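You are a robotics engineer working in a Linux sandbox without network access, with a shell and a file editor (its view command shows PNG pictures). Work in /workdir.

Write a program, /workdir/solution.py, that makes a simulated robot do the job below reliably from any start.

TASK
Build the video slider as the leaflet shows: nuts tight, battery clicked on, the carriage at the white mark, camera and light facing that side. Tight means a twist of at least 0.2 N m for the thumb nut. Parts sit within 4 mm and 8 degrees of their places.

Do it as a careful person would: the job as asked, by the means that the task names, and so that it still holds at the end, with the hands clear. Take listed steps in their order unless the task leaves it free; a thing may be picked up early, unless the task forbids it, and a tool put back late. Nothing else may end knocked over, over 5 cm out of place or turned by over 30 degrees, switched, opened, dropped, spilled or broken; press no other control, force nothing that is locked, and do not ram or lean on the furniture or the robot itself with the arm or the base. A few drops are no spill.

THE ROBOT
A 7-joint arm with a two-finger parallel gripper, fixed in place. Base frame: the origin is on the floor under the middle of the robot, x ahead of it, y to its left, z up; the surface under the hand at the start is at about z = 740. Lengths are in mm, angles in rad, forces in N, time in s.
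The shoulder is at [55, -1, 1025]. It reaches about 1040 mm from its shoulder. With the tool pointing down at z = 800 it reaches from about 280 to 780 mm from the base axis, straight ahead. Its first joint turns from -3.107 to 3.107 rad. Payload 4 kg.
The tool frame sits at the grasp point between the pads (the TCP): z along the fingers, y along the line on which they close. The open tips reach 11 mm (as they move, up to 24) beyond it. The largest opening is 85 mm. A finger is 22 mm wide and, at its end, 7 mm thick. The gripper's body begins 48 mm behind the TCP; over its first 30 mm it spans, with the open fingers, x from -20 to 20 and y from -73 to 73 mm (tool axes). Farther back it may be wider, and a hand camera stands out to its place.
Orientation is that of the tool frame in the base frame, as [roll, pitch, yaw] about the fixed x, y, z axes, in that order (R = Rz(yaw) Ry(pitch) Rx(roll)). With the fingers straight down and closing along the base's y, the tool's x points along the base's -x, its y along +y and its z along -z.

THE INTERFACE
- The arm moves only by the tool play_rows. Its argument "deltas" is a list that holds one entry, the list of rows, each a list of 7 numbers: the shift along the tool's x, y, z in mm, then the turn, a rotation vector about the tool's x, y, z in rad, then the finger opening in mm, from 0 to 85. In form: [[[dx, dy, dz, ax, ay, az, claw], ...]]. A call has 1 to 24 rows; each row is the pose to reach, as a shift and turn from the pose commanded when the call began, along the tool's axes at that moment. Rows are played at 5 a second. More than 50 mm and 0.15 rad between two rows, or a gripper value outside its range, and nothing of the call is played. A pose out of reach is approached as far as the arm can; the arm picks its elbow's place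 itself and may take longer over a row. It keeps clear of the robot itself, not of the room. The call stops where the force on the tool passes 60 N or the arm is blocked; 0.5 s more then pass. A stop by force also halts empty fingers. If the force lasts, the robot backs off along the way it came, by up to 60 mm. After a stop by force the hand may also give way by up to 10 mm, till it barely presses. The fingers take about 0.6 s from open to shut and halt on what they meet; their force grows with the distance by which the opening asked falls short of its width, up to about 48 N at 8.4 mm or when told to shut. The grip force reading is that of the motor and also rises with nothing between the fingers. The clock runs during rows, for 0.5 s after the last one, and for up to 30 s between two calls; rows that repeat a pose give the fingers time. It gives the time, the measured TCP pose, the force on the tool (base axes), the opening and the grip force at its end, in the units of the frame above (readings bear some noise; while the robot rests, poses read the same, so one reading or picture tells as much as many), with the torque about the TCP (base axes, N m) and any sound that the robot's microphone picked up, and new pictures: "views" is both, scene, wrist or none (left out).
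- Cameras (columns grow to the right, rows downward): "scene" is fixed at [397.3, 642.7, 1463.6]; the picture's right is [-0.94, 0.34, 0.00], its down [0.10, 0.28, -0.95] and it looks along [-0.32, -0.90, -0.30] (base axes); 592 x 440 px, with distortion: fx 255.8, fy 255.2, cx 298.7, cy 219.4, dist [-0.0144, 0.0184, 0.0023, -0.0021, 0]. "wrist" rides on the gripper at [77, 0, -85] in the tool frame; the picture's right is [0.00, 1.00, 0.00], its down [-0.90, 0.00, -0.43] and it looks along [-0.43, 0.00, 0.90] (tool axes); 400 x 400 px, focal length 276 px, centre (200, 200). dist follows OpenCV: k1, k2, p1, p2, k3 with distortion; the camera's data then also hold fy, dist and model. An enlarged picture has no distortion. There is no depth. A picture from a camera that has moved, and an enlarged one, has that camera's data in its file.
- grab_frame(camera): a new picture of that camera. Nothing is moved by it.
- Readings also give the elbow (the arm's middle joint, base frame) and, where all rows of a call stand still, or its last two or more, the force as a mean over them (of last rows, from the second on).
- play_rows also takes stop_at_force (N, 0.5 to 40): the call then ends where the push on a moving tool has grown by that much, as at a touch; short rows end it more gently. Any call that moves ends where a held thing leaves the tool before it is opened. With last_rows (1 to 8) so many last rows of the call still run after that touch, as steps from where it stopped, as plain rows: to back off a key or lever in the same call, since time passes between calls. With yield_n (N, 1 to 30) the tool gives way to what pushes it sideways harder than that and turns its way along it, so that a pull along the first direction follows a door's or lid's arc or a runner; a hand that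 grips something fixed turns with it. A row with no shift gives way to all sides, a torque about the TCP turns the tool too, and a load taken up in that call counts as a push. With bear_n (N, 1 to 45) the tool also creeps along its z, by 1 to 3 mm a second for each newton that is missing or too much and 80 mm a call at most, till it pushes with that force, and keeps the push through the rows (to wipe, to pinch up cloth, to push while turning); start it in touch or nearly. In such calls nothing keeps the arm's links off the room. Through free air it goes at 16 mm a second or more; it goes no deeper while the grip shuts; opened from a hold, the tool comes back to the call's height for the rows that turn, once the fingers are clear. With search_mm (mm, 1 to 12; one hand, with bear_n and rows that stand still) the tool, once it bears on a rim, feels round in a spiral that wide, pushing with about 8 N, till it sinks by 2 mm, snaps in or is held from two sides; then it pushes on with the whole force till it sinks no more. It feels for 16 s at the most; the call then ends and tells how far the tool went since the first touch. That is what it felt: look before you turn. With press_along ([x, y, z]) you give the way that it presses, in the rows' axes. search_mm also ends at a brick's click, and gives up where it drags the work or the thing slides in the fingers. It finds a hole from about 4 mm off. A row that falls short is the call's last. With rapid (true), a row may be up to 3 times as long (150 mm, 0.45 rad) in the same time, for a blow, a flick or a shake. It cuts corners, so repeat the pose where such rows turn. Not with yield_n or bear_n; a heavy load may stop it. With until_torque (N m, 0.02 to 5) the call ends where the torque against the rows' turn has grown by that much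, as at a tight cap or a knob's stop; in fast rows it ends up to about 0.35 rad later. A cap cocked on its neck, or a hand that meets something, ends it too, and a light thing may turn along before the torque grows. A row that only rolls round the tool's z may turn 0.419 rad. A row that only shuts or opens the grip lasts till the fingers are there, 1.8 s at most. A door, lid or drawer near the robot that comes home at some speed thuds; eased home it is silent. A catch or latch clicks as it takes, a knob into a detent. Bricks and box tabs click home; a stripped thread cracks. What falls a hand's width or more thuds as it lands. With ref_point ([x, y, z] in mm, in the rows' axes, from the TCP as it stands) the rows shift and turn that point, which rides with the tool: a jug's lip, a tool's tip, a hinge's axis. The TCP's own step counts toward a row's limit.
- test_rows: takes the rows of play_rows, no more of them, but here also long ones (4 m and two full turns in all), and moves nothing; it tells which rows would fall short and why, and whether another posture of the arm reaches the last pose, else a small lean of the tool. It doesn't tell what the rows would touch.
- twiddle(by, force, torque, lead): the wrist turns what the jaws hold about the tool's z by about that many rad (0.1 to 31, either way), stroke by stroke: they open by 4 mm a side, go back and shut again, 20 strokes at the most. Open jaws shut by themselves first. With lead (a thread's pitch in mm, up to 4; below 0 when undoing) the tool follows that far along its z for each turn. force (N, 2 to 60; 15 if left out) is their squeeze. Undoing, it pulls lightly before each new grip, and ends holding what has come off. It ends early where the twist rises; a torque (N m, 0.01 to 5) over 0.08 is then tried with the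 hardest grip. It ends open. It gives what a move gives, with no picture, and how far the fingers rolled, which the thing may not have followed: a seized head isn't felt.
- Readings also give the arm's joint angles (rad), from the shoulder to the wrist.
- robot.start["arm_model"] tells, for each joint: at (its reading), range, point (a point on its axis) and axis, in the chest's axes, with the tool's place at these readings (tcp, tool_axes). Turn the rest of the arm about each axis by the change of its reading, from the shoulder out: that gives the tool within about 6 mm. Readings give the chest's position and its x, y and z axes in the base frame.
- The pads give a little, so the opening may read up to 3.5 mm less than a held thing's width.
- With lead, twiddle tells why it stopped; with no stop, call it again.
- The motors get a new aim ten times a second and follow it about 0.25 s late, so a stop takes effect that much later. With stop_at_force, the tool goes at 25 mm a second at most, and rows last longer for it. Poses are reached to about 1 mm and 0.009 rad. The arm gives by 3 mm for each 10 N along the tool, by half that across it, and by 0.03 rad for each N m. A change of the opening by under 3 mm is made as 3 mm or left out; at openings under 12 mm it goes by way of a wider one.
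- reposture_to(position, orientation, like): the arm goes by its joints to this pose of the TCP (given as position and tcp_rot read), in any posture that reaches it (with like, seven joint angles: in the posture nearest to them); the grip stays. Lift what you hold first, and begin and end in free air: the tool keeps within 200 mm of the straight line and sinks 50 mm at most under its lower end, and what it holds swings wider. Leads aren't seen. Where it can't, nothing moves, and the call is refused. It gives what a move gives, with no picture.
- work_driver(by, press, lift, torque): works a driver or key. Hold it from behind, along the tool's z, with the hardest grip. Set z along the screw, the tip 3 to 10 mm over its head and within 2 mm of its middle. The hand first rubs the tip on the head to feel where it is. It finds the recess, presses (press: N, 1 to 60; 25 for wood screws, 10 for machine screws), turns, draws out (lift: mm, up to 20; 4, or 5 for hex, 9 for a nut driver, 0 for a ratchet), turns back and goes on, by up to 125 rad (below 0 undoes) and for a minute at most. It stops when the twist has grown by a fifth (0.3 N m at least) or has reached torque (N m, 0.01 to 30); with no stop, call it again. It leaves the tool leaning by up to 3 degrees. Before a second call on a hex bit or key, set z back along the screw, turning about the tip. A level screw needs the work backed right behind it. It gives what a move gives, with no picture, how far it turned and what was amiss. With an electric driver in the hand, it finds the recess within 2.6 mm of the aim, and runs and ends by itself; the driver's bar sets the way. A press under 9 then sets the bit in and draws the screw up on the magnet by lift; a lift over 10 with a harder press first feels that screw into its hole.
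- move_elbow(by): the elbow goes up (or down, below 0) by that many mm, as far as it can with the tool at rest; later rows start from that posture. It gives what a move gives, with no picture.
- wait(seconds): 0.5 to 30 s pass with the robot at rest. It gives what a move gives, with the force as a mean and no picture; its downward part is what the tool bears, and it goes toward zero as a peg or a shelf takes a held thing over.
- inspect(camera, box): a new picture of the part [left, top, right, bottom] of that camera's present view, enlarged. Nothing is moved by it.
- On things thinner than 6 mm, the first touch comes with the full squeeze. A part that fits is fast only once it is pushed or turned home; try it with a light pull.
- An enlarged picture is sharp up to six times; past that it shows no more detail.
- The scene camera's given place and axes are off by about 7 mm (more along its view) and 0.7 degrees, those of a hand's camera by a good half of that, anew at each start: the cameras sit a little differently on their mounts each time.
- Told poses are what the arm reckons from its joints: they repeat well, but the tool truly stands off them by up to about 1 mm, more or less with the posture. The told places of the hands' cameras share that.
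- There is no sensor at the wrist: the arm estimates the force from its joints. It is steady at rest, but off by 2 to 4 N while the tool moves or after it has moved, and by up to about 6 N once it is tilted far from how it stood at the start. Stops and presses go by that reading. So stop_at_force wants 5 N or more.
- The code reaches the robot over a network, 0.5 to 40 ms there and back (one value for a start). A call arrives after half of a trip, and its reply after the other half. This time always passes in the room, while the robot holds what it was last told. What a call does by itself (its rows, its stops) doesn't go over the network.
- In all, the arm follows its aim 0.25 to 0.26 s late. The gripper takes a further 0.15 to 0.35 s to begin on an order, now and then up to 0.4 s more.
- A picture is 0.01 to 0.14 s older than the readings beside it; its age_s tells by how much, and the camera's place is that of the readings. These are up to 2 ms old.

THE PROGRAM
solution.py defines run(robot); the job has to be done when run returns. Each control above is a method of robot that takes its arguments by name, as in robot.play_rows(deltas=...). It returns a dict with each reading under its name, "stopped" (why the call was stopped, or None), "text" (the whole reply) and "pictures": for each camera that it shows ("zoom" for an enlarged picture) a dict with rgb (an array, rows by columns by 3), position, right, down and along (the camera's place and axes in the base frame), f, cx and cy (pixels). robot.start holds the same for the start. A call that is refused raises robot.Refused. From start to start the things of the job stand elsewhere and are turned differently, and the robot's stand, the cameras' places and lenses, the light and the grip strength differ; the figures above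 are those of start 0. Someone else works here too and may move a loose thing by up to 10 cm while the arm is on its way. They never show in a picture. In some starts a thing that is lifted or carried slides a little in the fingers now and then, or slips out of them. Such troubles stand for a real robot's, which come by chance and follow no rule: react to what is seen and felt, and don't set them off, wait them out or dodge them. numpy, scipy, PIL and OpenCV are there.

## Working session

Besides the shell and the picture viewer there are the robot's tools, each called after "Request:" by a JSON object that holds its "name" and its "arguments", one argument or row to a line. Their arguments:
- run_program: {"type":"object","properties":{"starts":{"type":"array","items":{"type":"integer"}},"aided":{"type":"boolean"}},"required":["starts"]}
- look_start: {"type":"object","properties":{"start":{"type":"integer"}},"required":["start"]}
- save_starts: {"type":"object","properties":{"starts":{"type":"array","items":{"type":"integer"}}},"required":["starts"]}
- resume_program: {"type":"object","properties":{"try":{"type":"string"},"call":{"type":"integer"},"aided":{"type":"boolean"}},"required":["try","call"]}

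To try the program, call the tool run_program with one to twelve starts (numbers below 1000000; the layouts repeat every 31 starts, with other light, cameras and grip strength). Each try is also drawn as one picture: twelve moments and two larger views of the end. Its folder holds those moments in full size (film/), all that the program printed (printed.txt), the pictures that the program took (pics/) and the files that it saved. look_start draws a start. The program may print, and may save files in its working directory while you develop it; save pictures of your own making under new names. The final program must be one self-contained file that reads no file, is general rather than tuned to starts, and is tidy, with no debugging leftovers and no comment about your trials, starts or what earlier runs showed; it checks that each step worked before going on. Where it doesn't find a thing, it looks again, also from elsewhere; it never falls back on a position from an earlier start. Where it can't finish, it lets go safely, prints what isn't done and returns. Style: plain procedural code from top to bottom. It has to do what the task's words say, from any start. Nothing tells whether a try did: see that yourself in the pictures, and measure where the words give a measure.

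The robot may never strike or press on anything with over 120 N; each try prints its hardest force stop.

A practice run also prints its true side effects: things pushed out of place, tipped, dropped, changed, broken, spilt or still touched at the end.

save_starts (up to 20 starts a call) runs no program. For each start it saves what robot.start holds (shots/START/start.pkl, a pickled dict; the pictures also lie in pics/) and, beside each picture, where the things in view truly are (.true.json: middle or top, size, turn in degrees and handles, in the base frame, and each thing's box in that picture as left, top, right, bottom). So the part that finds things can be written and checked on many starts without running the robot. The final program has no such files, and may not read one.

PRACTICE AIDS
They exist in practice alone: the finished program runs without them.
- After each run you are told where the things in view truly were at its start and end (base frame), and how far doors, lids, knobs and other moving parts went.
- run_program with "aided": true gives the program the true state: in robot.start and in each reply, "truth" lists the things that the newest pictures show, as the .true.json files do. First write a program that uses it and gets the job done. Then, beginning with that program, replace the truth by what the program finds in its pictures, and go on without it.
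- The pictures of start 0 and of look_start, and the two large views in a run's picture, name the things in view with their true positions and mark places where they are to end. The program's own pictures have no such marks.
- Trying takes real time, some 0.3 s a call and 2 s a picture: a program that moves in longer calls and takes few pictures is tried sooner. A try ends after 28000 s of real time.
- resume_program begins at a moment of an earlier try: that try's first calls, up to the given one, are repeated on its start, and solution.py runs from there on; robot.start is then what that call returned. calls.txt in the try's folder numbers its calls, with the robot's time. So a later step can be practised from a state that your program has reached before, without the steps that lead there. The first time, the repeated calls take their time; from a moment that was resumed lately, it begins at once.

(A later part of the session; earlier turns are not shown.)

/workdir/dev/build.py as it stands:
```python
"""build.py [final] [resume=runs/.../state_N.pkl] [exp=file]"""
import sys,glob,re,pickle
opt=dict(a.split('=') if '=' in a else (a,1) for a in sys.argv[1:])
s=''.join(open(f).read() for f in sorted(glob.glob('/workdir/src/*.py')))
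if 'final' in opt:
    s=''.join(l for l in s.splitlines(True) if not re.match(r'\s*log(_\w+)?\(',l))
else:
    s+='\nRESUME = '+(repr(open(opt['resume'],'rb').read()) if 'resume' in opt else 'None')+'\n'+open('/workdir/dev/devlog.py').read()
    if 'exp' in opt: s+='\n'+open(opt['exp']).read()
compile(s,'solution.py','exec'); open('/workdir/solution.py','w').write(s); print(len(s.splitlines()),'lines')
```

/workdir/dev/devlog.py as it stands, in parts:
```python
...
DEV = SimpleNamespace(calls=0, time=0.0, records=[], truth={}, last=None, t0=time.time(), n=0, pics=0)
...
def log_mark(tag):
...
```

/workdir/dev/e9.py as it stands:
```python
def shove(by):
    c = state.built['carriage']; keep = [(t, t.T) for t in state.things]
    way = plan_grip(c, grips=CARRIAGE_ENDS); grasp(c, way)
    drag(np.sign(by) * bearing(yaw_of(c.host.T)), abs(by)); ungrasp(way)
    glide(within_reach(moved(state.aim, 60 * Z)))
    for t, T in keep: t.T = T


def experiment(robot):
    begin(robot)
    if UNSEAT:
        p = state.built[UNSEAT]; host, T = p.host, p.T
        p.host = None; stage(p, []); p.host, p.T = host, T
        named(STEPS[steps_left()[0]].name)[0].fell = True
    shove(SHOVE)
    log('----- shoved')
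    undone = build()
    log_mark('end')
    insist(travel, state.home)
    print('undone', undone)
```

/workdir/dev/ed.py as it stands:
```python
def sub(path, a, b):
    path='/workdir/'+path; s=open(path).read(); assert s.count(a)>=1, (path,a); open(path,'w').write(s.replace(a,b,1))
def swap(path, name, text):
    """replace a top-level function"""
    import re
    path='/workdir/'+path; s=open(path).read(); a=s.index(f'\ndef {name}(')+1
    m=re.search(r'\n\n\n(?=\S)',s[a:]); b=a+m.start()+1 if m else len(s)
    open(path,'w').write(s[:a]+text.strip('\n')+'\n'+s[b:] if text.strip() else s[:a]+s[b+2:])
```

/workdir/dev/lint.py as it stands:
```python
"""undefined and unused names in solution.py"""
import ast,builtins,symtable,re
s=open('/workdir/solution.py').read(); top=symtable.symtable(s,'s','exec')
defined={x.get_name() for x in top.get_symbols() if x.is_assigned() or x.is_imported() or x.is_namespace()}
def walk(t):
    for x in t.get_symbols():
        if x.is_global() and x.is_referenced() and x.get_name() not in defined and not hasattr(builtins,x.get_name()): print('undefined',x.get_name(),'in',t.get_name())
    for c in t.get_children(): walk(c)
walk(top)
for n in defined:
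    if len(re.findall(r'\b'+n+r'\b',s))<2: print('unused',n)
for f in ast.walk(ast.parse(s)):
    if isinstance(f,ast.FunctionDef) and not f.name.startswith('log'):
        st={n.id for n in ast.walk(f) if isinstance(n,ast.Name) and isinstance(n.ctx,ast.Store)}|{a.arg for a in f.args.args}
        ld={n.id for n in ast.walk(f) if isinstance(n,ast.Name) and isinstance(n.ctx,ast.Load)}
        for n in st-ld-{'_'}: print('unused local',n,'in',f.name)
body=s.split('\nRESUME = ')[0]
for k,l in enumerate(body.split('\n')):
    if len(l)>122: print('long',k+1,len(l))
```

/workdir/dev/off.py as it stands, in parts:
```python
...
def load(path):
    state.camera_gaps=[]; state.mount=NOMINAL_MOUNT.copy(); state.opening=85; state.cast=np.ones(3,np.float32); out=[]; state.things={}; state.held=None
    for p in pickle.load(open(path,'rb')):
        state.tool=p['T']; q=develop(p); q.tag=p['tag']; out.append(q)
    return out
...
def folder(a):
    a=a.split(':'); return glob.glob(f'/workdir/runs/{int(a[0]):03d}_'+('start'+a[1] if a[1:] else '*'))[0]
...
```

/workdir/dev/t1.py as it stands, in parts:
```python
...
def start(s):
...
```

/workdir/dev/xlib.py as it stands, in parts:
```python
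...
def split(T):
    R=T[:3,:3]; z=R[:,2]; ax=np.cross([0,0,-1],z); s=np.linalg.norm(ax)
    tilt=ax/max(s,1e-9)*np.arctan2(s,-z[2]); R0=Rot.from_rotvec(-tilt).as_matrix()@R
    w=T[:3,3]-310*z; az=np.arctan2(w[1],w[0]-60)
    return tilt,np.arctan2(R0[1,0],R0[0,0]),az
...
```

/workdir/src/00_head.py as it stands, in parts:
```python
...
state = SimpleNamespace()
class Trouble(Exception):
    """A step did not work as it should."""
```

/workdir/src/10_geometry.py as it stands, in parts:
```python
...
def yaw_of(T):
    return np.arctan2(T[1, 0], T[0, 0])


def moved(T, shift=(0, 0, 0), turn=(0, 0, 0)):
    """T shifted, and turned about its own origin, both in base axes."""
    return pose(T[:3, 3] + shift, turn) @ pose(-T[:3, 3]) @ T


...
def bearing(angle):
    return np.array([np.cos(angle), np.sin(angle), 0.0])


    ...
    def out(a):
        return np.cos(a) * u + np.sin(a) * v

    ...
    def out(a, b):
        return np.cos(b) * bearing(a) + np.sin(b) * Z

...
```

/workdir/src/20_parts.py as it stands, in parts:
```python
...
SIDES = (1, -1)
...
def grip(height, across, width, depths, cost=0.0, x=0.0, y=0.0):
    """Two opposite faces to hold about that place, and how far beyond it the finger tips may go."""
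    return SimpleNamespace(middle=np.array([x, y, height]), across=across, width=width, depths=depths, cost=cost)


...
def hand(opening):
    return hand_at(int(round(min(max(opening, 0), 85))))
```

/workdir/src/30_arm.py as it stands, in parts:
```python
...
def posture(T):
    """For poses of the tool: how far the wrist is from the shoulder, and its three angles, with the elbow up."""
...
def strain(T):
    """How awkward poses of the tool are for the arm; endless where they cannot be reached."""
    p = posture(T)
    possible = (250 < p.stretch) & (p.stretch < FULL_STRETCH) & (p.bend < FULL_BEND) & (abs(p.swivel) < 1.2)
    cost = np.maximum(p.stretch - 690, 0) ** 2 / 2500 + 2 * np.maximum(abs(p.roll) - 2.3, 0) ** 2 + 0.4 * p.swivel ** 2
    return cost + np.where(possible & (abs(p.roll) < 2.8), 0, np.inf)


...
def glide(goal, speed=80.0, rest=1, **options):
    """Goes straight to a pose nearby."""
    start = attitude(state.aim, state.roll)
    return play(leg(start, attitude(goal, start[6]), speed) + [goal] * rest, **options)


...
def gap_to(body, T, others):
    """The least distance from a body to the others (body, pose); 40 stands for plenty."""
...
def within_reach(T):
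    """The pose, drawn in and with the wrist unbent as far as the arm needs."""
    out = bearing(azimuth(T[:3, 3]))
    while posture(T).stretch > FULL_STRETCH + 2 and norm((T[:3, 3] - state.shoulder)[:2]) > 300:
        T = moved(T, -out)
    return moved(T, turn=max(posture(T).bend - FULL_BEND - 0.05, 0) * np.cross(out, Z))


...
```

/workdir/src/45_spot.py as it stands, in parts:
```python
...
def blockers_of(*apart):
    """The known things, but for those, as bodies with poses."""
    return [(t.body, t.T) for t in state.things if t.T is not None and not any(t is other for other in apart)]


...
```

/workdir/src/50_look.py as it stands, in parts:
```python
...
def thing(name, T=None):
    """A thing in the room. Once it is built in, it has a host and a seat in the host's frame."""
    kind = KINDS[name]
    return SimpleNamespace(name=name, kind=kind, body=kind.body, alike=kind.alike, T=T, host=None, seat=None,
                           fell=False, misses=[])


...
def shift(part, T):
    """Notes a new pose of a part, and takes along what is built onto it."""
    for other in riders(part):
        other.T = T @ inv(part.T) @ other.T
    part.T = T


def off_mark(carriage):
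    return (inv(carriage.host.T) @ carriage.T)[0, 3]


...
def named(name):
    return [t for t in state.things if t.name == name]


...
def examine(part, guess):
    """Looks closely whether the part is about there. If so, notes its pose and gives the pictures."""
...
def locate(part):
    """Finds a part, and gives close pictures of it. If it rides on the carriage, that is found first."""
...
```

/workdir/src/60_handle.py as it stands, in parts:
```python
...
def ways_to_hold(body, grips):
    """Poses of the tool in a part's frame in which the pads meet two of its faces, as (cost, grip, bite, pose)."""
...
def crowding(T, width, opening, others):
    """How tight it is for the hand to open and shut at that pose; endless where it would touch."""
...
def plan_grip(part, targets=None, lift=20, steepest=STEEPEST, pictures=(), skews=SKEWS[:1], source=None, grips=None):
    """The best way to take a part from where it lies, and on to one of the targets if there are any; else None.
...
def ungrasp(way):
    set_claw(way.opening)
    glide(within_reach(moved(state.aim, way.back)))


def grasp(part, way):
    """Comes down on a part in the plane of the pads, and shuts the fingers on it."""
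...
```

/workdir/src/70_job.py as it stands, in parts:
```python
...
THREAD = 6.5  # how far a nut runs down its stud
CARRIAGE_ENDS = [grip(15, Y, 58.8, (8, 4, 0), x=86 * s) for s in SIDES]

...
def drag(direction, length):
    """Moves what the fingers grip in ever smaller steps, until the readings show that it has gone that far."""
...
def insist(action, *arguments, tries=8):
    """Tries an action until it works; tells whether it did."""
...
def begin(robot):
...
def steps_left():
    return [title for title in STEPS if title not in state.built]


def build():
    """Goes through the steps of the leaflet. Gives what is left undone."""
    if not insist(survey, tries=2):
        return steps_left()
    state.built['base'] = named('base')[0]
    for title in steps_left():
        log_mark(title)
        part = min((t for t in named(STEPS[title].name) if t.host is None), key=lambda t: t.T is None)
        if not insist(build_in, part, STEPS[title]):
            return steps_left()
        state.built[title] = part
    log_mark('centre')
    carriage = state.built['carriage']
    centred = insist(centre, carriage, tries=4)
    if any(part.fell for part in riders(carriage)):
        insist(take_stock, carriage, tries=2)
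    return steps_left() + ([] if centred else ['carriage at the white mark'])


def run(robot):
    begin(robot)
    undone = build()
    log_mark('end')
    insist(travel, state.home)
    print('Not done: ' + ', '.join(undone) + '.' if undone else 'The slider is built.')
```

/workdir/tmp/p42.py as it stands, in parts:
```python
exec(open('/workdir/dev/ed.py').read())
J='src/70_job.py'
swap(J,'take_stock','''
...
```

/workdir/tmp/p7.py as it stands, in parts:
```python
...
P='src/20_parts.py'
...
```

```bash
cd /workdir && cat > tmp/t15.py <<'EOF'
exec(open('/workdir/dev/off.py').read())
from multiprocessing import Pool
log=lambda *a:None
def one(run):
    snaps=sorted(glob.glob(run+'/state_*.pkl'),key=lambda f:int(f.split('_')[-1][:-4]))
    if not snaps: return
    snap=pickle.load(open(snaps[-1],'rb'))
    if 'windscreen' not in snap['built']: return
    state.held=None; state.shoulder=np.array([57,0,1025.])
    try:
        import re
        state.shoulder=pickle.load(open(glob.glob('/workdir/shots/%d/start.pkl'%int(run.split('start')[1]))[0],'rb'))['chest position']+np.array([55,0,0])
    except Exception: pass
    state.things=[thing(n,T) for n,T,_,_ in snap['things']]
    for t,(_,_,h,seat) in zip(state.things,snap['things']): t.host,t.seat=None if h is None else state.things[h],seat
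    c=named('carriage')[0]; T0=c.T; out=[]
    for d in (-51,-25,-5,5,25,51):
        shift(c,moved(T0,d*T0[:3,0]))
        w=plan_grip(c,grips=CARRIAGE_ENDS)
        if not w: out.append(f'{d}:NONE'); continue
        A=c.T@w.approach; worst=0; 
        for f in (.25,.5,.75,1):
            shift(c,moved(T0,d*(1-f)*T0[:3,0])); B=c.T@w.approach
            worst=max(worst,crowding(B,58.8,w.opening,blockers_of(c))+strain(B))
        out.append(f'{d}:{"R" if w.grip.middle[0]>0 else "L"} {np.arccos(-A[2,2]):.1f} {worst:.1f}')
    return run[14:]+' '+' | '.join(out)
with Pool(4) as P:
    for l in P.imap(one,sorted(glob.glob('/workdir/runs/03[248]_*'))):
        if l: print(l)
EOF
OMP_NUM_THREADS=1 python3 tmp/t15.py
```

```text
032_start134 -51:R 0.9 inf | -25:L 0.8 0.4 | -5:L 0.8 0.3 | 5:L 0.8 0.4 | 25:L 0.7 0.4 | 51:L 0.9 inf
032_start200 -51:R 0.9 inf | -25:L 0.8 0.5 | -5:L 0.8 0.4 | 5:L 0.8 0.4 | 25:L 0.7 0.5 | 51:L 0.9 inf
032_start226 -51:R 0.9 inf | -25:L 0.7 0.9 | -5:R 0.8 0.7 | 5:R 0.8 0.7 | 25:R 0.8 0.7 | 51:L 0.9 inf
032_start233 -51:R 0.9 inf | -25:R 0.8 1.0 | -5:R 0.8 0.9 | 5:R 0.8 0.9 | 25:R 0.8 1.0 | 51:NONE
032_start74 -51:R 0.9 inf | -25:L 0.8 0.6 | -5:L 0.8 0.5 | 5:L 0.8 0.5 | 25:L 0.7 0.6 | 51:L 0.9 inf
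032_start94 -51:R 0.9 inf | -25:L 0.8 0.3 | -5:L 0.8 0.3 | 5:L 0.8 0.3 | 25:L 0.6 0.6 | 51:L 0.9 inf
032_start99 -51:R 0.9 inf | -25:L 0.7 0.5 | -5:L 0.8 0.5 | 5:L 0.8 0.5 | 25:L 0.7 0.5 | 51:L 0.9 inf
034_start104 -51:R 0.9 inf | -25:L 0.8 0.4 | -5:L 0.8 0.3 | 5:L 0.8 0.3 | 25:L 0.6 0.4 | 51:L 0.9 inf
034_start124 -51:R 0.9 inf | -25:L 0.8 0.4 | -5:L 0.8 0.3 | 5:L 0.8 0.3 | 25:L 0.6 0.4 | 51:L 0.9 inf
034_start136 -51:R 0.9 inf | -25:L 0.8 0.4 | -5:L 0.8 0.3 | 5:L 0.8 0.4 | 25:L 0.7 0.6 | 51:L 0.9 inf
034_start162 -51:R 0.9 inf | -25:L 0.6 0.7 | -5:L 0.6 0.6 | 5:L 0.6 0.6 | 25:L 0.6 0.6 | 51:L 0.9 inf
034_start172 -51:R 0.9 inf | -25:L 0.7 0.5 | -5:L 0.8 0.5 | 5:L 0.8 0.5 | 25:L 0.7 0.5 | 51:L 0.9 inf
034_start188 -51:R 0.9 inf | -25:L 0.8 0.5 | -5:L 0.8 0.4 | 5:L 0.8 0.4 | 25:L 0.7 0.5 | 51:L 0.9 inf
034_start221 -51:NONE | -25:NONE | -5:NONE | 5:NONE | 25:NONE | 51:NONE
034_start225 -51:NONE | -25:L 0.8 0.4 | -5:L 0.8 0.3 | 5:L 0.8 0.3 | 25:L 0.6 0.5 | 51:L 0.9 inf
034_start233 -51:R 0.9 inf | -25:R 0.8 1.0 | -5:R 0.8 0.9 | 5:R 0.8 0.9 | 25:R 0.8 1.0 | 51:NONE
034_start97 -51:NONE | -25:NONE | -5:NONE | 5:NONE | 25:L 0.6 inf | 51:NONE
038_start23 -51:R 0.9 inf | -25:L 0.8 0.5 | -5:L 0.8 0.4 | 5:L 0.8 0.4 | 25:R 0.8 0.7 | 51:L 0.9 inf
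038_start27 -51:R 0.9 1.2 | -25:L 0.7 0.8 | -5:R 0.8 0.7 | 5:L 0.8 0.7 | 25:L 0.7 0.6 | 51:L 0.9 inf
038_start51 -51:R 0.9 inf | -25:L 0.8 0.5 | -5:L 0.8 0.5 | 5:L 0.8 0.4 | 25:L 0.7 0.6 | 51:L 0.9 inf
038_start52 -51:R 0.9 inf | -25:L 0.8 0.4 | -5:L 0.8 0.3 | 5:L 0.8 0.3 | 25:L 0.6 0.5 | 51:L 0.9 inf
038_start53 -51:R 0.9 1.2 | -25:R 0.8 0.8 | -5:R 0.8 0.8 | 5:R 0.8 0.8 | 25:R 0.8 0.8 | 51:L 0.9 inf
038_start54 -51:R 0.9 inf | -25:L 0.8 0.4 | -5:L 0.8 0.3 | 5:L 0.8 0.3 | 25:L 0.6 0.5 | 51:L 0.9 inf
038_start55 -51:R 0.9 inf | -25:L 0.8 0.6 | -5:L 0.8 0.4 | 5:L 0.8 0.4 | 25:L 0.6 0.5 | 51:L 0.9 inf
038_start56 -51:R 0.9 inf | -25:L 0.8 0.5 | -5:L 0.8 0.5 | 5:L 0.8 0.5 | 25:L 0.7 0.5 | 51:L 0.9 inf
038_start57 -51:R 0.9 inf | -25:L 0.6 0.8 | -5:L 0.8 0.7 | 5:L 0.8 0.7 | 25:L 0.6 0.7 | 51:L 0.9 inf
038_start58 -51:R 0.9 inf | -25:L 0.7 0.9 | -5:R 0.8 0.8 | 5:L 0.7 0.7 | 25:L 0.7 0.7 | 51:L 0.9 inf
038_start59 -51:R 0.9 inf | -25:R 0.8 0.8 | -5:R 0.8 0.8 | 5:R 0.8 0.8 | 25:L 0.6 1.1 | 51:L 0.9 inf
038_start60 -51:R 0.9 inf | -25:L 0.8 0.4 | -5:L 0.8 0.3 | 5:L 0.8 0.3 | 25:R 0.8 0.7 | 51:L 0.9 inf
```

```bash
cd /workdir && cat > tmp/t16.py <<'EOF'
exec(open('/workdir/dev/off.py').read())
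log=lambda *a:None
def setup(run):
    snaps=sorted(glob.glob(run+'/state_*.pkl'),key=lambda f:int(f.split('_')[-1][:-4]))
    snap=pickle.load(open(snaps[-1],'rb'))
    state.held=None; state.shoulder=np.array([57,0,1025.])
    state.things=[thing(n,T) for n,T,_,_ in snap['things']]
    for t,(_,_,h,seat) in zip(state.things,snap['things']): t.host,t.seat=None if h is None else state.things[h],seat
    return named('carriage')[0]
def gaps(T,op):
    out=[]
    for nm in ('pads','rest'):
        g=[(round(float(gap_to(getattr(hand(op),nm),T,[(t.body,t.T)])),1),t.name) for t in state.things if t.name!='carriage' and t.T is not None]
        out.append((nm,sorted(g)[:2]))
    return out
if __name__=='__main__':
  c=setup(folder('38:55')); T0=c.T
  for d in (-51,51):
    shift(c,moved(T0,d*T0[:3,0])); w=plan_grip(c,grips=CARRIAGE_ENDS); print(d,w.hold[:3,3],w.opening)
    for f in (0,.5,.75,1):
        shift(c,moved(T0,d*(1-f)*T0[:3,0])); print('  ',f,gaps(c.T@w.approach,58.8),gaps(c.T@w.approach,w.opening),strain(c.T@w.approach))
  for a in ('34:221','34:97'):
    c=setup(folder(a)); print(a,c.T[:3,3],np.degrees(yaw_of(c.T)),[(t.name,t.T[:3,3].round()) for t in state.things if t.name in('leaflet','rack','stand')])
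    for cost,g,bite,hold in ways_to_hold(c.body,CARRIAGE_ENDS):
        T=c.T@hold; tilt=np.arccos(-T[2,2])
        if .5<tilt<1.1 and cost==0 and hold[1,1]>0 and hold[0,2]*g.middle[0]<0: print('  ',g.middle[0],round(tilt,2),np.round(strain(T),1),{k:round(float(v),2) for k,v in vars(posture(T)).items()},gaps(T,64))
EOF
OMP_NUM_THREADS=1 python3 tmp/t16.py; sed -n '/^def tip_of/,/^# ------/p' src/20_parts.py | head -50
```

```text
-51 [97.87  0.   24.11] 73.8
   0 [('pads', [(3.3, 'rod'), (5.4, 'rod')]), ('rest', [(7.4, 'filter'), (7.4, 'light')])] [('pads', [(10.4, 'rod'), (12.5, 'rod')]), ('rest', [(7.4, 'filter'), (9.7, 'light')])] 0.29368342501333816
   0.5 [('pads', [(3.3, 'rod'), (5.4, 'rod')]), ('rest', [(0.4, 'nut'), (6.5, 'base')])] [('pads', [(10.4, 'rod'), (12.6, 'rod')]), ('rest', [(0.4, 'nut'), (6.5, 'base')])] 0.4251964678309993
   0.75 [('pads', [(3.6, 'rod'), (5.4, 'rod')]), ('rest', [(-0.0, 'nut'), (3.5, 'base')])] [('pads', [(10.8, 'rod'), (12.6, 'rod')]), ('rest', [(-0.0, 'nut'), (3.5, 'base')])] 0.5369663413049581
   1 [('pads', [(3.3, 'rod'), (5.1, 'rod')]), ('rest', [(-0.0, 'nut'), (7.4, 'filter')])] [('pads', [(10.4, 'rod'), (12.6, 'rod')]), ('rest', [(-0.0, 'nut'), (7.4, 'filter')])] 0.6833786795696106
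51 [-94.69   0.    21.67] 73.8
   0 [('pads', [(3.0, 'rod'), (4.9, 'rod')]), ('rest', [(6.0, 'windscreen'), (10.3, 'rod')])] [('pads', [(10.5, 'rod'), (12.4, 'rod')]), ('rest', [(6.0, 'windscreen'), (11.6, 'nut')])] 0.25986008689742407
   0.5 [('pads', [(3.3, 'rod'), (5.3, 'rod')]), ('rest', [(1.4, 'nut'), (6.0, 'windscreen')])] [('pads', [(10.5, 'rod'), (12.4, 'rod')]), ('rest', [(1.4, 'nut'), (6.0, 'windscreen')])] 0.309826128240048
   0.75 [('pads', [(3.3, 'rod'), (4.9, 'rod')]), ('rest', [(-1.1, 'nut'), (3.8, 'base')])] [('pads', [(10.5, 'rod'), (12.4, 'rod')]), ('rest', [(-1.1, 'nut'), (3.8, 'base')])] 0.37461287754330774
   1 [('pads', [(3.3, 'rod'), (4.9, 'rod')]), ('rest', [(-1.0, 'nut'), (4.7, 'base')])] [('pads', [(10.5, 'rod'), (12.4, 'rod')]), ('rest', [(-1.0, 'nut'), (4.7, 'base')])] 0.4694712843302742
34:221 [ 539.59 -486.19  771.87] -134.6633406147314 [('leaflet', array([ 569., -606.,  743.])), ('stand', array([ 135., -573.,  740.])), ('rack', array([ 365., -325.,  740.]))]
   86.0 0.54 inf {'stretch': 733.82, 'swivel': 0.51, 'bend': 1.74, 'roll': 1.89} [('pads', [(6.0, 'rod'), (7.2, 'rod')]), ('rest', [(-10.4, 'filter'), (-9.4, 'light')])]
   86.0 0.67 inf {'stretch': 745.81, 'swivel': 0.63, 'bend': 1.83, 'roll': 1.88} [('pads', [(6.0, 'rod'), (7.2, 'rod')]), ('rest', [(-10.1, 'filter'), (-3.7, 'light')])]
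   86.0 0.8 inf {'stretch': 758.53, 'swivel': 0.75, 'bend': 1.87, 'roll': 1.9} [('pads', [(6.0, 'rod'), (7.2, 'rod')]), ('rest', [(-3.4, 'filter'), (3.1, 'nut')])]
   86.0 0.93 inf {'stretch': 771.75, 'swivel': 0.86, 'bend': 1.91, 'roll': 1.91} [('pads', [(6.0, 'rod'), (7.2, 'rod')]), ('rest', [(-4.3, 'nut'), (3.4, 'base')])]
   86.0 1.06 inf {'stretch': 785.2, 'swivel': 0.97, 'bend': 1.95, 'roll': 1.92} [('pads', [(6.0, 'rod'), (7.2, 'rod')]), ('rest', [(-7.8, 'nut'), (-0.9, 'clamp')])]
   -86.0 1.03 inf {'stretch': 775.18, 'swivel': -0.95, 'bend': 1.92, 'roll': 1.23} [('pads', [(6.1, 'rod'), (6.9, 'rod')]), ('rest', [(-4.0, 'nut'), (1.2, 'base')])]
   -86.0 0.9 inf {'stretch': 762.21, 'swivel': -0.84, 'bend': 1.89, 'roll': 1.24} [('pads', [(6.1, 'rod'), (6.9, 'rod')]), ('rest', [(-1.0, 'nut'), (4.7, 'base')])]
   -86.0 0.77 inf {'stretch': 749.62, 'swivel': -0.72, 'bend': 1.85, 'roll': 1.26} [('pads', [(6.1, 'rod'), (6.9, 'rod')]), ('rest', [(6.6, 'nut'), (11.1, 'windscreen')])]
   -86.0 0.64 inf {'stretch': 737.66, 'swivel': -0.61, 'bend': 1.82, 'roll': 1.28} [('pads', [(6.1, 'rod'), (6.9, 'rod')]), ('rest', [(4.0, 'windscreen'), (9.0, 'microphone')])]
   -86.0 0.51 0.6 {'stretch': 726.57, 'swivel': -0.48, 'bend': 1.63, 'roll': 1.23} [('pads', [(6.1, 'rod'), (6.9, 'rod')]), ('rest', [(-4.0, 'windscreen'), (1.8, 'microphone')])]
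34:97 [ 538.56 -486.46  773.19] -134.4073736053729 [('leaflet', array([ 570., -606.,  744.])), ('stand', array([ 135., -574.,  740.])), ('rack', array([ 366., -326.,  740.]))]
   86.0 0.53 inf {'stretch': 732.66, 'swivel': 0.5, 'bend': 1.72, 'roll': 1.9} [('pads', [(5.3, 'rod'), (7.9, 'rod')]), ('rest', [(-9.6, 'filter'), (-9.4, 'light')])]
   86.0 0.66 inf {'stretch': 744.77, 'swivel': 0.62, 'bend': 1.83, 'roll': 1.88} [('pads', [(5.3, 'rod'), (7.9, 'rod')]), ('rest', [(-9.4, 'filter'), (-1.9, 'light')])]
   86.0 0.79 inf {'stretch': 757.63, 'swivel': 0.74, 'bend': 1.87, 'roll': 1.9} [('pads', [(5.3, 'rod'), (7.9, 'rod')]), ('rest', [(-2.8, 'filter'), (4.5, 'light')])]
   86.0 0.92 inf {'stretch': 770.97, 'swivel': 0.85, 'bend': 1.91, 'roll': 1.92} [('pads', [(5.3, 'rod'), (7.9, 'rod')]), ('rest', [(-3.4, 'nut'), (4.4, 'base')])]
   86.0 1.05 inf {'stretch': 784.54, 'swivel': 0.96, 'bend': 1.95, 'roll': 1.93} [('pads', [(5.3, 'rod'), (7.9, 'rod')]), ('rest', [(-5.2, 'nut'), (0.3, 'base')])]
   -86.0 1.04 inf {'stretch': 773.32, 'swivel': -0.96, 'bend': 1.92, 'roll': 1.23} [('pads', [(5.8, 'rod'), (7.5, 'rod')]), ('rest', [(-4.0, 'nut'), (1.8, 'base')])]
   -86.0 0.91 inf {'stretch': 760.28, 'swivel': -0.85, 'bend': 1.89, 'roll': 1.24} [('pads', [(5.8, 'rod'), (7.5, 'rod')]), ('rest', [(-1.4, 'nut'), (5.7, 'base')])]
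   -86.0 0.78 inf {'stretch': 747.64, 'swivel': -0.73, 'bend': 1.85, 'roll': 1.26} [('pads', [(5.8, 'rod'), (7.5, 'rod')]), ('rest', [(6.5, 'nut'), (10.7, 'windscreen')])]
   -86.0 0.65 inf {'stretch': 735.64, 'swivel': -0.62, 'bend': 1.82, 'roll': 1.28} [('pads', [(5.8, 'rod'), (7.5, 'rod')]), ('rest', [(3.6, 'windscreen'), (8.5, 'microphone')])]
   -86.0 0.52 0.6 {'stretch': 724.53, 'swivel': -0.49, 'bend': 1.61, 'roll': 1.22} [('pads', [(6.2, 'rod'), (7.5, 'rod')]), ('rest', [(-4.5, 'windscreen'), (1.1, 'microphone')])]
def tip_of(opening):
    """How far the finger tips reach beyond the TCP."""
    return 24.0 - 55 * (1 - np.sqrt(1 - ((opening / 2 - 5.5) / 57.15) ** 2))


@lru_cache(maxsize=None)
def hand_at(opening):
    """The hand in the tool frame: its pads, its fingers with the pads, and all of it."""
    def pair(xs, inner, outer, zs):
        return [box(xs, (inner * s, outer * s), zs, rounding=0, step=5) for s in SIDES]

    half, tip = opening / 2, tip_of(opening)
    pads = pair(22, half, half + 7.3, (tip - 37, tip))
    links = [*pair(18, half + 7.3, half + 14, (tip - 37, tip - 6)), *pair(39, half, half + 27, (tip - 50, tip - 37)),
             *pair(39, 0.8 * half, min(half + 34, 73), (tip - 60, tip - 50)), box(76, 76, (-70, -62), step=8)]
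    palm = [box(40, 124 + opening / 4, (-92, tip - 60), step=8), box(84, 84, (-170, -72), step=12),
            box((35, 105), 46, (-128, -72), step=8), box((30, 80), 98, (-175, -128), step=12),
            box(98, 98, (-365, -170), step=20)]
    return SimpleNamespace(pads=model(*pads), fingers=model(*pads, *links), rest=model(*links, *palm))


def hand(opening):
    return hand_at(int(round(min(max(opening, 0), 85))))
```

```bash
cd /workdir && cat > tmp/t17.py <<'EOF'
exec(open('/workdir/tmp/t16.py').read().split("if __name__")[0])
from multiprocessing import Pool
G=[grip(38, Y, 36, (5, 2), x=23 * s) for s in SIDES]
def one(run):
    try:
        c=setup(run)
    except Exception: return
    if named('windscreen')[0].host is None: return
    cam=named('camera')[0]; T0=c.T; out=[]
    for d in (-51,-5,51):
        shift(c,moved(T0,d*T0[:3,0]))
        w=plan_grip(cam,grips=G)
        if not w: out.append(f'{d}:NONE'); continue
        A=cam.T@w.approach; worst=0
        for f in (0,.5,1):
            shift(c,moved(T0,d*(1-f)*T0[:3,0])); B=cam.T@w.approach
            worst=max(worst,crowding(B,36,w.opening,blockers_of(cam))+strain(B),crowding(moved(B,22*Z),36,w.opening,blockers_of(cam))+strain(moved(B,22*Z)))
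        out.append(f'{d}:{"R" if w.grip.middle[0]>0 else "L"} t{np.arccos(min(1,-A[2,2])):.1f} o{w.opening:.0f} z{w.hold[2,3]:.0f} c{worst:.1f}')
    return run[14:]+' '+' | '.join(out)
with Pool(4) as P:
    for l in P.imap(one,sorted(glob.glob('/workdir/runs/03[248]_*'))):
        if l: print(l)
EOF
OMP_NUM_THREADS=1 python3 tmp/t17.py; grep "=====" runs/034_start97/log.txt | tail -3;  grep "=====" runs/038_start55/log.txt | tail -3
```

```text
032_start134 -51:L t0.0 o51 z56 c0.0 | -5:L t0.0 o51 z56 c0.0 | 51:L t0.0 o51 z56 c0.0
032_start200 -51:L t0.0 o51 z56 c0.0 | -5:L t0.0 o51 z56 c0.0 | 51:L t0.0 o51 z56 c0.0
032_start226 -51:L t0.0 o51 z56 c0.0 | -5:L t0.0 o51 z56 c0.0 | 51:L t0.0 o51 z56 c0.0
032_start233 -51:R t0.0 o51 z56 c0.0 | -5:R t0.0 o51 z56 c0.0 | 51:R t0.0 o51 z56 c0.0
032_start74 -51:R t0.0 o51 z56 c0.0 | -5:R t0.0 o51 z56 c0.0 | 51:R t0.0 o51 z56 c0.0
032_start94 -51:R t0.0 o51 z56 c0.0 | -5:R t0.0 o51 z56 c0.0 | 51:R t0.0 o51 z56 c0.0
032_start99 -51:R t0.0 o51 z56 c0.0 | -5:R t0.0 o51 z56 c0.0 | 51:R t0.0 o51 z56 c0.0
034_start104 -51:R t0.0 o51 z56 c0.0 | -5:R t0.0 o51 z56 c0.0 | 51:R t0.0 o51 z56 c0.0
034_start124 -51:R t0.0 o51 z56 c0.0 | -5:R t0.0 o51 z56 c0.0 | 51:R t0.0 o51 z56 c0.0
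034_start136 -51:R t0.0 o51 z56 c0.0 | -5:R t0.0 o51 z56 c0.0 | 51:R t0.0 o51 z56 c0.0
034_start162 -51:R t0.0 o51 z56 c0.0 | -5:R t0.0 o51 z56 c0.0 | 51:R t0.0 o51 z56 c0.0
034_start172 -51:R t0.0 o51 z56 c0.0 | -5:R t0.0 o51 z56 c0.0 | 51:R t0.0 o51 z56 c0.0
034_start188 -51:L t0.0 o51 z56 c0.0 | -5:L t0.0 o51 z56 c0.0 | 51:L t0.0 o51 z56 c0.0
034_start221 -51:R t0.0 o51 z56 c0.2 | -5:L t0.0 o51 z56 c0.2 | 51:L t0.1 o51 z56 c0.2
034_start225 -51:L t0.0 o51 z56 c0.0 | -5:L t0.0 o51 z56 c0.0 | 51:L t0.0 o51 z56 c0.0
034_start233 -51:R t0.0 o51 z56 c0.0 | -5:R t0.0 o51 z56 c0.0 | 51:R t0.0 o51 z56 c0.0
034_start97 -51:R t0.0 o51 z56 c0.1 | -5:L t0.0 o51 z56 c0.1 | 51:L t0.0 o51 z56 c0.1
038_start23 -51:L t0.0 o51 z56 c0.0 | -5:L t0.0 o51 z56 c0.0 | 51:L t0.0 o51 z56 c0.0
038_start27 -51:L t0.0 o51 z56 c0.0 | -5:L t0.0 o51 z56 c0.0 | 51:L t0.0 o51 z56 c0.0
038_start51 -51:R t0.0 o51 z56 c0.0 | -5:R t0.0 o51 z56 c0.0 | 51:R t0.0 o51 z56 c0.0
038_start52 -51:L t0.0 o51 z56 c0.0 | -5:L t0.0 o51 z56 c0.0 | 51:L t0.0 o51 z56 c0.0
038_start53 -51:R t0.0 o51 z56 c0.0 | -5:R t0.0 o51 z56 c0.0 | 51:R t0.0 o51 z56 c0.0
038_start54 -51:L t0.0 o51 z56 c0.0 | -5:L t0.0 o51 z56 c0.0 | 51:L t0.0 o51 z56 c0.0
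038_start55 -51:R t0.0 o51 z56 c0.0 | -5:R t0.0 o51 z56 c0.0 | 51:R t0.0 o51 z56 c0.0
038_start56 -51:R t0.0 o51 z56 c0.0 | -5:R t0.0 o51 z56 c0.0 | 51:L t0.0 o51 z56 c0.0
038_start57 -51:L t0.0 o51 z56 c0.0 | -5:L t0.0 o51 z56 c0.0 | 51:R t0.0 o51 z56 c0.0
038_start58 -51:R t0.0 o51 z56 c0.0 | -5:R t0.0 o51 z56 c0.0 | 51:R t0.0 o51 z56 c0.0
038_start59 -51:L t0.0 o51 z56 c0.0 | -5:R t0.0 o51 z56 c0.0 | 51:R t0.0 o51 z56 c0.0
038_start60 -51:R t0.0 o51 z56 c0.0 | -5:R t0.0 o51 z56 c0.0 | 51:R t0.0 o51 z56 c0.0
#781 1938s ===== windscreen real 2673 cpu 204
#807 1987s ===== centre real 2733 cpu 206
#820 2019s ===== end real 2768 cpu 211
#713 1815s ===== windscreen real 2408 cpu 182
#740 1870s ===== centre real 2461 cpu 184
#753 1906s ===== end real 2486 cpu 189
```

```bash
cd /workdir && cat > tmp/p43.py <<'EOF'
exec(open('/workdir/dev/ed.py').read())
J='src/70_job.py'
sub(J,"CARRIAGE_ENDS = [grip(15, Y, 58.8, (8, 4, 0), x=86 * s) for s in SIDES]","BESIDE_LENS = [grip(38, Y, 36, (5, 2), x=23 * s) for s in SIDES]")
swap(J,'centre','''
def centre(carriage, camera):
    """Slides the carriage back to the white mark, by the camera on it, if the work has shifted it."""
    locate(carriage.host)
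    for tries_left in (2, 1, 0):
        locate(carriage)
        offset = off_mark(carriage)
        log('centre', offset)
        if abs(offset) < 2.2 or not tries_left:
            break
        locate(camera)
        way = plan_grip(camera, grips=BESIDE_LENS)
        if way:
            grasp(camera, way)
            drag(-np.sign(offset) * bearing(yaw_of(carriage.host.T)), abs(offset))
            ungrasp(way)
    if abs(offset) > 3.5:
        raise Trouble('the carriage is off the white mark')
''')
sub(J,"insist(centre, carriage, tries=4)","insist(centre, carriage, state.built['camera'], tries=4)")
sub(J,'''        locate(camera)
        way =''','''        examine(camera, camera.T)
        way =''')
s=open('/workdir/dev/e9.py').read()
s=s.replace("way = plan_grip(c, grips=CARRIAGE_ENDS); grasp(c, way)","cam = state.built['camera']; way = plan_grip(cam, grips=BESIDE_LENS); grasp(cam, way)").replace("    shove(SHOVE)\n","    named('battery')[0].fell = True\n    shove(SHOVE)\n")
open('/workdir/dev/e10.py','w').write(s)
EOF
python3 tmp/p43.py; python3 dev/build.py final && python3 dev/lint.py; (cat dev/e10.py; echo "UNSEAT=None; SHOVE=49") > tmp/e10a.py; python3 dev/build.py resume=runs/034_start97/state_807.pkl exp=tmp/e10a.py
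```

```text
2223 lines
2433 lines
```

Request:
{"name": "resume_program", "arguments": {
  "try": "034_start97",
  "call": 807
}}

```text
refused: try: one of 039_start305, 039_start302, 039_start311, 039_start336, 039_start325, 039_start337, 039_start344, 039_start352, 040_start27, 041_start27, 042_start27, 043_start27
```

```bash
cd /workdir && cat $(ls -d runs/* | tail -1)/log.txt | cut -c1-150 | head -70; python3 dev/build.py final
```

```text
#697 1848s spot [580.57 -130.33 740] 79.94
#697 1848s spot [580.57 -162.33 740] 75.99
#697 1848s spot [512.57 -242.33 740] 64.79
#697 1848s spot [468.57 -290.33 740] 63.15
#697 1848s spot [608.57 -118.33 740] 68.00
#697 1848s spot [564.57 -190.33 740] 65.51
#700 1855s fit1 refit level q 0.98 [579.3 -333.3 794.7] 0.77 [-0.05 -0.12 -0.03] 
#702 1859s grip level opening 19.60 width 20
#703 1859s fit2 hold firm level 0.92 [-0.2 -0.3 -0] [0 0 0] true 
#707 1869s fit3 hold firm level 0.93 [-0 0 0] [-0 -0 -0] true 
#716 1890s grip carriage opening 58.80 width 58.80
#717 1893s drag 33.37
#718 1896s drag 21.71
#719 1898s drag 14.85
#720 1899s drag 10.11
#721 1901s drag 6.36
#722 1902s drag 4.10
#723 1903s drag 2.83
#724 1905s drag 1.91
#725 1906s drag 0.78
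#726 1907s drag 0.70
#727 1908s drag 0.49
#730 1914s ----- shoved
#730 1914s ===== camera real 1453 cpu 9
#734 1922s sides 14.90 0.86 [-0 0 1] | 14.80 0.85 [-0 0 1] | 9.70 0.69 [-0 -0 -1] | 6.40 0.55 [-0 1 -0] | 5.70 0.51 [-0 1 0.1] |
#734 1922s fit4 examine camera q 0.86 [358.7 -396.8 740] 2 
#734 1922s plan camera skew [0 0 0] width 58 open 73 tcp [0 0 45.14] tilt 0.00 0.00 roll -1.86 -0.14 stretch 502 626
#739 1947s fit5 refit camera q 0.79 [359 -397.1 740.1] 1.00 [-0.37 -0.19 0.02] 
#741 1951s grip camera opening 58.00 width 58
#742 1951s fit6 hold firm camera 0.81 [0.1 -0.3 -0] [0 -0 -0] true 
#745 1960s SHORT [1.68 -1.02 -9.35] [-0.01 0.01 0.01] 633.72 -0.00 1.23 -0.13 [-0.5 0.84 0.33 1.07 -0.25 1.26 0.01]
#746 1962s SHORT [1.4 -0.74 -8.64] [-0.01 0.01 -0.01] 633.72 -0.00 1.23 -0.13 [-0.5 0.84 0.33 1.07 -0.24 1.25 0.02]
#748 1964s fit7 hold SLID camera 0.34 [-0.6 -0 -1.8] [-1 -19 28] true 
#748 1964s fit8 host riser q 0.39 [543.3 -367.5 791.4] 0.20 [-2.11 -0.28 0] 
#749 1968s SHORT [-7.15 -3.37 17.23] [0.02 -0.02 -0] 584.05 -0.48 1.22 -0.67 [0.05 0.66 0.58 1.37 0.08 1.1 -0.37]
#753 1974s follow [34.23 34.24 -0.04] 2.02 -0.01
#753 1974s fit9 examine carriage q 0.86 [579.7 -333.3 773.5] 2 
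#757 1984s fit10 examine riser q 0.84 [579.8 -332.7 789.7] 2 
#759 1988s fit11 hold firm camera 0.63 [0.2 0.1 0.6] [0 -1 -24] true 
#759 1988s fit12 host riser q 0.92 [579.8 -332.7 789.7] 0.16 [-0.06 0.01 0.01] 
#760 1990s above [-0.14 -0.1 9.9] [1 1 -0] F (-0.40 2.10 -1.10) op 58.00 
#761 1992s landed [-0.27 0.29 3.09] [1 1 -0] F (-0.80 1.70 -1.70) op 58.00 
#762 1993s pushed [-0.18 0.69 1.99] [2 -2 -1] F (-2.30 2.30 5.80) op 58.00 
#769 2004s fit13 seated camera q 0.90 [579.4 -333.4 815.8] [0.18 0.24 1.75] [-1 -21 3] 
#769 2004s ===== light real 1548 cpu 29
#773 2014s fit14 examine light q 0.95 [265.1 -595.1 739.8] 2 
#773 2014s plan light skew [0 0 0] width 46 open 61 tcp [0 0 35.36] tilt 0.00 0.00 roll -0.07 -0.10 stretch 632 625
#776 2019s fit15 refit light q 0.95 [265.2 -594.6 739.9] 1.00 [-0.26 -0.47 0.05] 
#778 2024s grip light opening 46.00 width 46
#779 2024s fit16 hold firm light 0.88 [-0.1 -0.3 -0] [-2 2 2] true 
#782 2030s fit17 hold firm light 0.85 [0 0 -0] [-0 -0 0] true 
#782 2030s fit18 host post q 0.96 [522.7 -389.6 783.4] 0.52 [-0.7 0.43 -0.01] 
#783 2032s above [-0.6 -0.51 18.22] [2 1 2] F (-0.10 2.10 -1.30) op 46.00 
#784 2034s landed [-0.32 -0.17 10.62] [0 1 2] F (-0.90 2.20 -0.10) op 46.00 
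#785 2036s pushed [-0.1 0.25 -0.29] [4 -1 2] F (-0.80 1.20 3.90) op 46.00 
#786 2037s pushed [-0.25 0.24 -0.29] [4 -1 2] F (-0.60 1.20 3.70) op 46.00 
#793 2048s fit19 seated light q 0.94 [523.1 -390 837.2] [0.24 -0.14 -0.36] [4 -0 1] 
#793 2048s ===== microphone real 1590 cpu 32
#797 2058s fit20 examine microphone q 0.88 [159.1 -570.3 739.8] 2 
#797 2058s plan microphone skew [0 0 0] width 16 open 31 tcp [0 0 53.95] tilt 0.00 0.00 roll -0.59 -0.33 stretch 584 662
#800 2066s fit21 refit microphone q 0.83 [159.4 -570.2 739.8] 1.00 [-0.24 -0.12 -0.03] 
#802 2071s grip microphone opening 16.00 width 16
#803 2071s fit22 hold firm microphone 0.84 [-0.4 -0.3 -0] [2 3 -0] true 
#807 2081s fit23 hold firm microphone 0.87 [-0 0 -0.1] [0 0 -0] true 
#807 2081s fit24 host post q 1.00 [635.6 -276.4 783.5] 0.55 [-0.28 0.24 0] 
#808 2083s above [0.12 -0.56 17.64] [-1 -0 7] F (0.60 1.40 -0.60) op 16.00 
#809 2085s landed [0.26 -0.29 11.14] [-1 -0 -2] F (-0.40 1.10 -0.80) op 16.00 
#810 2087s pushed [-0.09 -0.18 -0.56] [-0 -0 -2] F (-0.90 1.80 2.40) op 16.00 
#811 2088s pushed [-0.09 -0.18 -0.56] [-0 -0 -2] F (-0.80 1.80 2.50) op 16.00 
#818 2098s fit25 seated microphone q 0.87 [635.6 -276.5 837.2] [1.83 0.03 -0.53] [-1 -0 3] 
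2223 lines
```

```bash
cd /workdir && ls runs/043_start27 | grep state; head -2 runs/043_start27/calls.txt; tail -5 runs/043_start27/calls.txt; cat > tmp/e10b.py <<'EOF'
def shove(by):
    c = state.built['carriage']; keep = [(t, t.T) for t in state.things]
    cam = state.built['camera']; way = plan_grip(cam, grips=BESIDE_LENS); grasp(cam, way)
    drag(np.sign(by) * bearing(yaw_of(c.host.T)), abs(by)); ungrasp(way)
    glide(within_reach(moved(state.aim, 60 * Z)))
    for t, T in keep: t.T = T


def experiment(robot):
    begin(robot)
    c = state.built['carriage']
    for by in (49, -5, -30):
        shove(by)
        log('----- shoved', by, DEV.last['wrist_force'])
        print(insist(centre, c, state.built['camera'], tries=4))
    state.built.pop('level', None)
    insist(take_stock, c)
    log_mark('end')
    insist(travel, state.home)
    print('undone', steps_left())
EOF
python3 dev/build.py resume=runs/043_start27/state_997.pkl exp=tmp/e10b.py
```

```text
state_730.pkl
state_769.pkl
state_793.pkl
state_818.pkl
state_893.pkl
state_922.pkl
state_948.pkl
state_997.pkl
1 2.4 s play_rows
2 2.4 s grab_frame
995 2444.7 s inspect
996 2447.5 s play_rows
997 2447.6 s inspect
998 2458.0 s play_rows
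999 2459.7 s play_rows
2431 lines
```

Request:
{"name": "resume_program", "arguments": {
  "try": "043_start27",
  "call": 997
}}

```text
start 27: the program ran to its end; ended at 2462 s after 9 calls; force stops 0; side effects: none; picture: runs/044_start27/film.png
truly, at the start (base frame, mm): slider base middle [544.0, -368.0, 770.0], turned -135.0 degrees; rod saddle middle [694.0, -106.0, 750.0], turned 62.0 degrees; slider rod middle [381.0, -192.0, 759.0], turned -131.0 degrees; rod clamp middle [891.0, -297.0, 748.0], turned 84.0 degrees; rod saddle middle [589.0, -93.0, 750.0], turned 148.0 degrees; slider rod middle [530.0, -480.0, 747.0], turned 47.0 degrees; rod clamp middle [637.0, 4.0, 748.0], turned 56.0 degrees; carriage middle [480.0, -286.0, 753.0], turned -132.0 degrees; bubble level middle [711.0, -321.0, 748.0], turned 31.0 degrees; camera riser middle [652.0, -157.0, 756.0], turned 115.0 degrees; mini camera middle [365.0, -395.0, 764.0], turned 111.0 degrees; accessory post middle [257.0, -401.0, 780.0], turned -124.0 degrees; accessory post middle [221.0, -455.0, 780.0], turned -124.0 degrees; memory drive middle [350.0, -553.0, 766.0], turned -84.0 degrees; microphone middle [159.0, -570.0, 770.0], turned -24.0 degrees; windscreen middle [104.0, -471.0, 761.0], turned 179.0 degrees
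truly, at the end (base frame, mm): slider base middle [544.0, -367.0, 770.0], turned -135.0 degrees; rod saddle middle [432.0, -480.0, 762.0], turned -135.0 degrees; slider rod middle [557.0, -381.0, 772.0], turned -135.0 degrees; rod clamp middle [657.0, -255.0, 780.0], turned 44.0 degrees; rod saddle middle [657.0, -254.0, 762.0], turned 45.0 degrees; slider rod middle [532.0, -355.0, 772.0], turned 45.0 degrees; rod clamp middle [432.0, -480.0, 780.0], turned -137.0 degrees; carriage middle [545.0, -367.0, 787.0], turned -135.0 degrees; bubble level middle [609.0, -119.0, 748.0], turned 87.0 degrees; camera riser middle [546.0, -367.0, 808.0], turned -135.0 degrees; mini camera middle [364.0, -395.0, 764.0], turned 107.0 degrees; accessory post middle [602.0, -310.0, 819.0], turned 135.0 degrees; accessory post middle [489.0, -424.0, 819.0], turned 45.0 degrees; memory drive middle [513.0, -400.0, 810.0], turned -135.0 degrees; microphone middle [602.0, -310.0, 868.0], turned 45.0 degrees; windscreen middle [602.0, -310.0, 889.0], turned -55.0 degrees
CRASH                                              ~~~~~^^^^^^^^^^
  File "solution.py", line 1661, in grasp
    give_up('missed')
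    ~~~~~~~^^^^^^^^^^
  File "solution.py", line 1645, in give_up
    raise Trouble(f'the fingers {reason} the {part.name}')
<run_path>.Trouble: the fingers missed the camera
```

```bash
cd /workdir && cat $(ls -d runs/* | tail -1)/log.txt | grep -v "drag" | cut -c1-130 | head -70; python3 dev/build.py final
```

```text
#1001 2453s SHORT [-0.41 -0.14 -14.6] [0 0.01 0] 641.33 0.01 1.26 1.41 [-0.78 0.88 -0.38 1 0.28 1.32 1.24]
#1004 2459s grip camera opening 26.80 width 36
#1006 2462s CRASH Traceback (most recent call last):
  File "solution.py", line 2407, in run
    (experiment if 'experiment' in globals() else plain_run)(robot)
    ~~~~~~~~~~~~~~~~~~~~~~~~~~~~~~~~~~~~~~~~~~~~~~~~~~~~~~~~^^^^^^^
  File "solution.py", line 2424, in experiment
    shove(by)
    ~~~~~^^^^
  File "solution.py", line 2414, in shove
    cam = state.built['camera']; way = plan_grip(cam, grips=BESIDE_LENS); grasp(cam, way)
                                                                          ~~~~~^^^^^^^^^^
  File "solution.py", line 1661, in grasp
    give_up('missed')
    ~~~~~~~^^^^^^^^^^
  File "solution.py", line 1645, in give_up
    raise Trouble(f'the fingers {reason} the {part.name}')
<run_path>.Trouble: the fingers missed the camera

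2223 lines
```

```bash
cd /workdir && sed -e "s/^    begin(robot)$/    begin(robot)\n    undone = build(); print('first', undone)\n    if undone: return/" -e "/state.built.pop('level'/d" tmp/e10b.py > dev/e11.py && tail -16 dev/e11.py && python3 dev/build.py exp=dev/e11.py
```

```text
    for t, T in keep: t.T = T


def experiment(robot):
    begin(robot)
    undone = build(); print('first', undone)
    if undone: return
    c = state.built['carriage']
    for by in (49, -5, -30):
        shove(by)
        log('----- shoved', by, DEV.last['wrist_force'])
        print(insist(centre, c, state.built['camera'], tries=4))
    insist(take_stock, c)
    log_mark('end')
    insist(travel, state.home)
    print('undone', steps_left())
2432 lines
```

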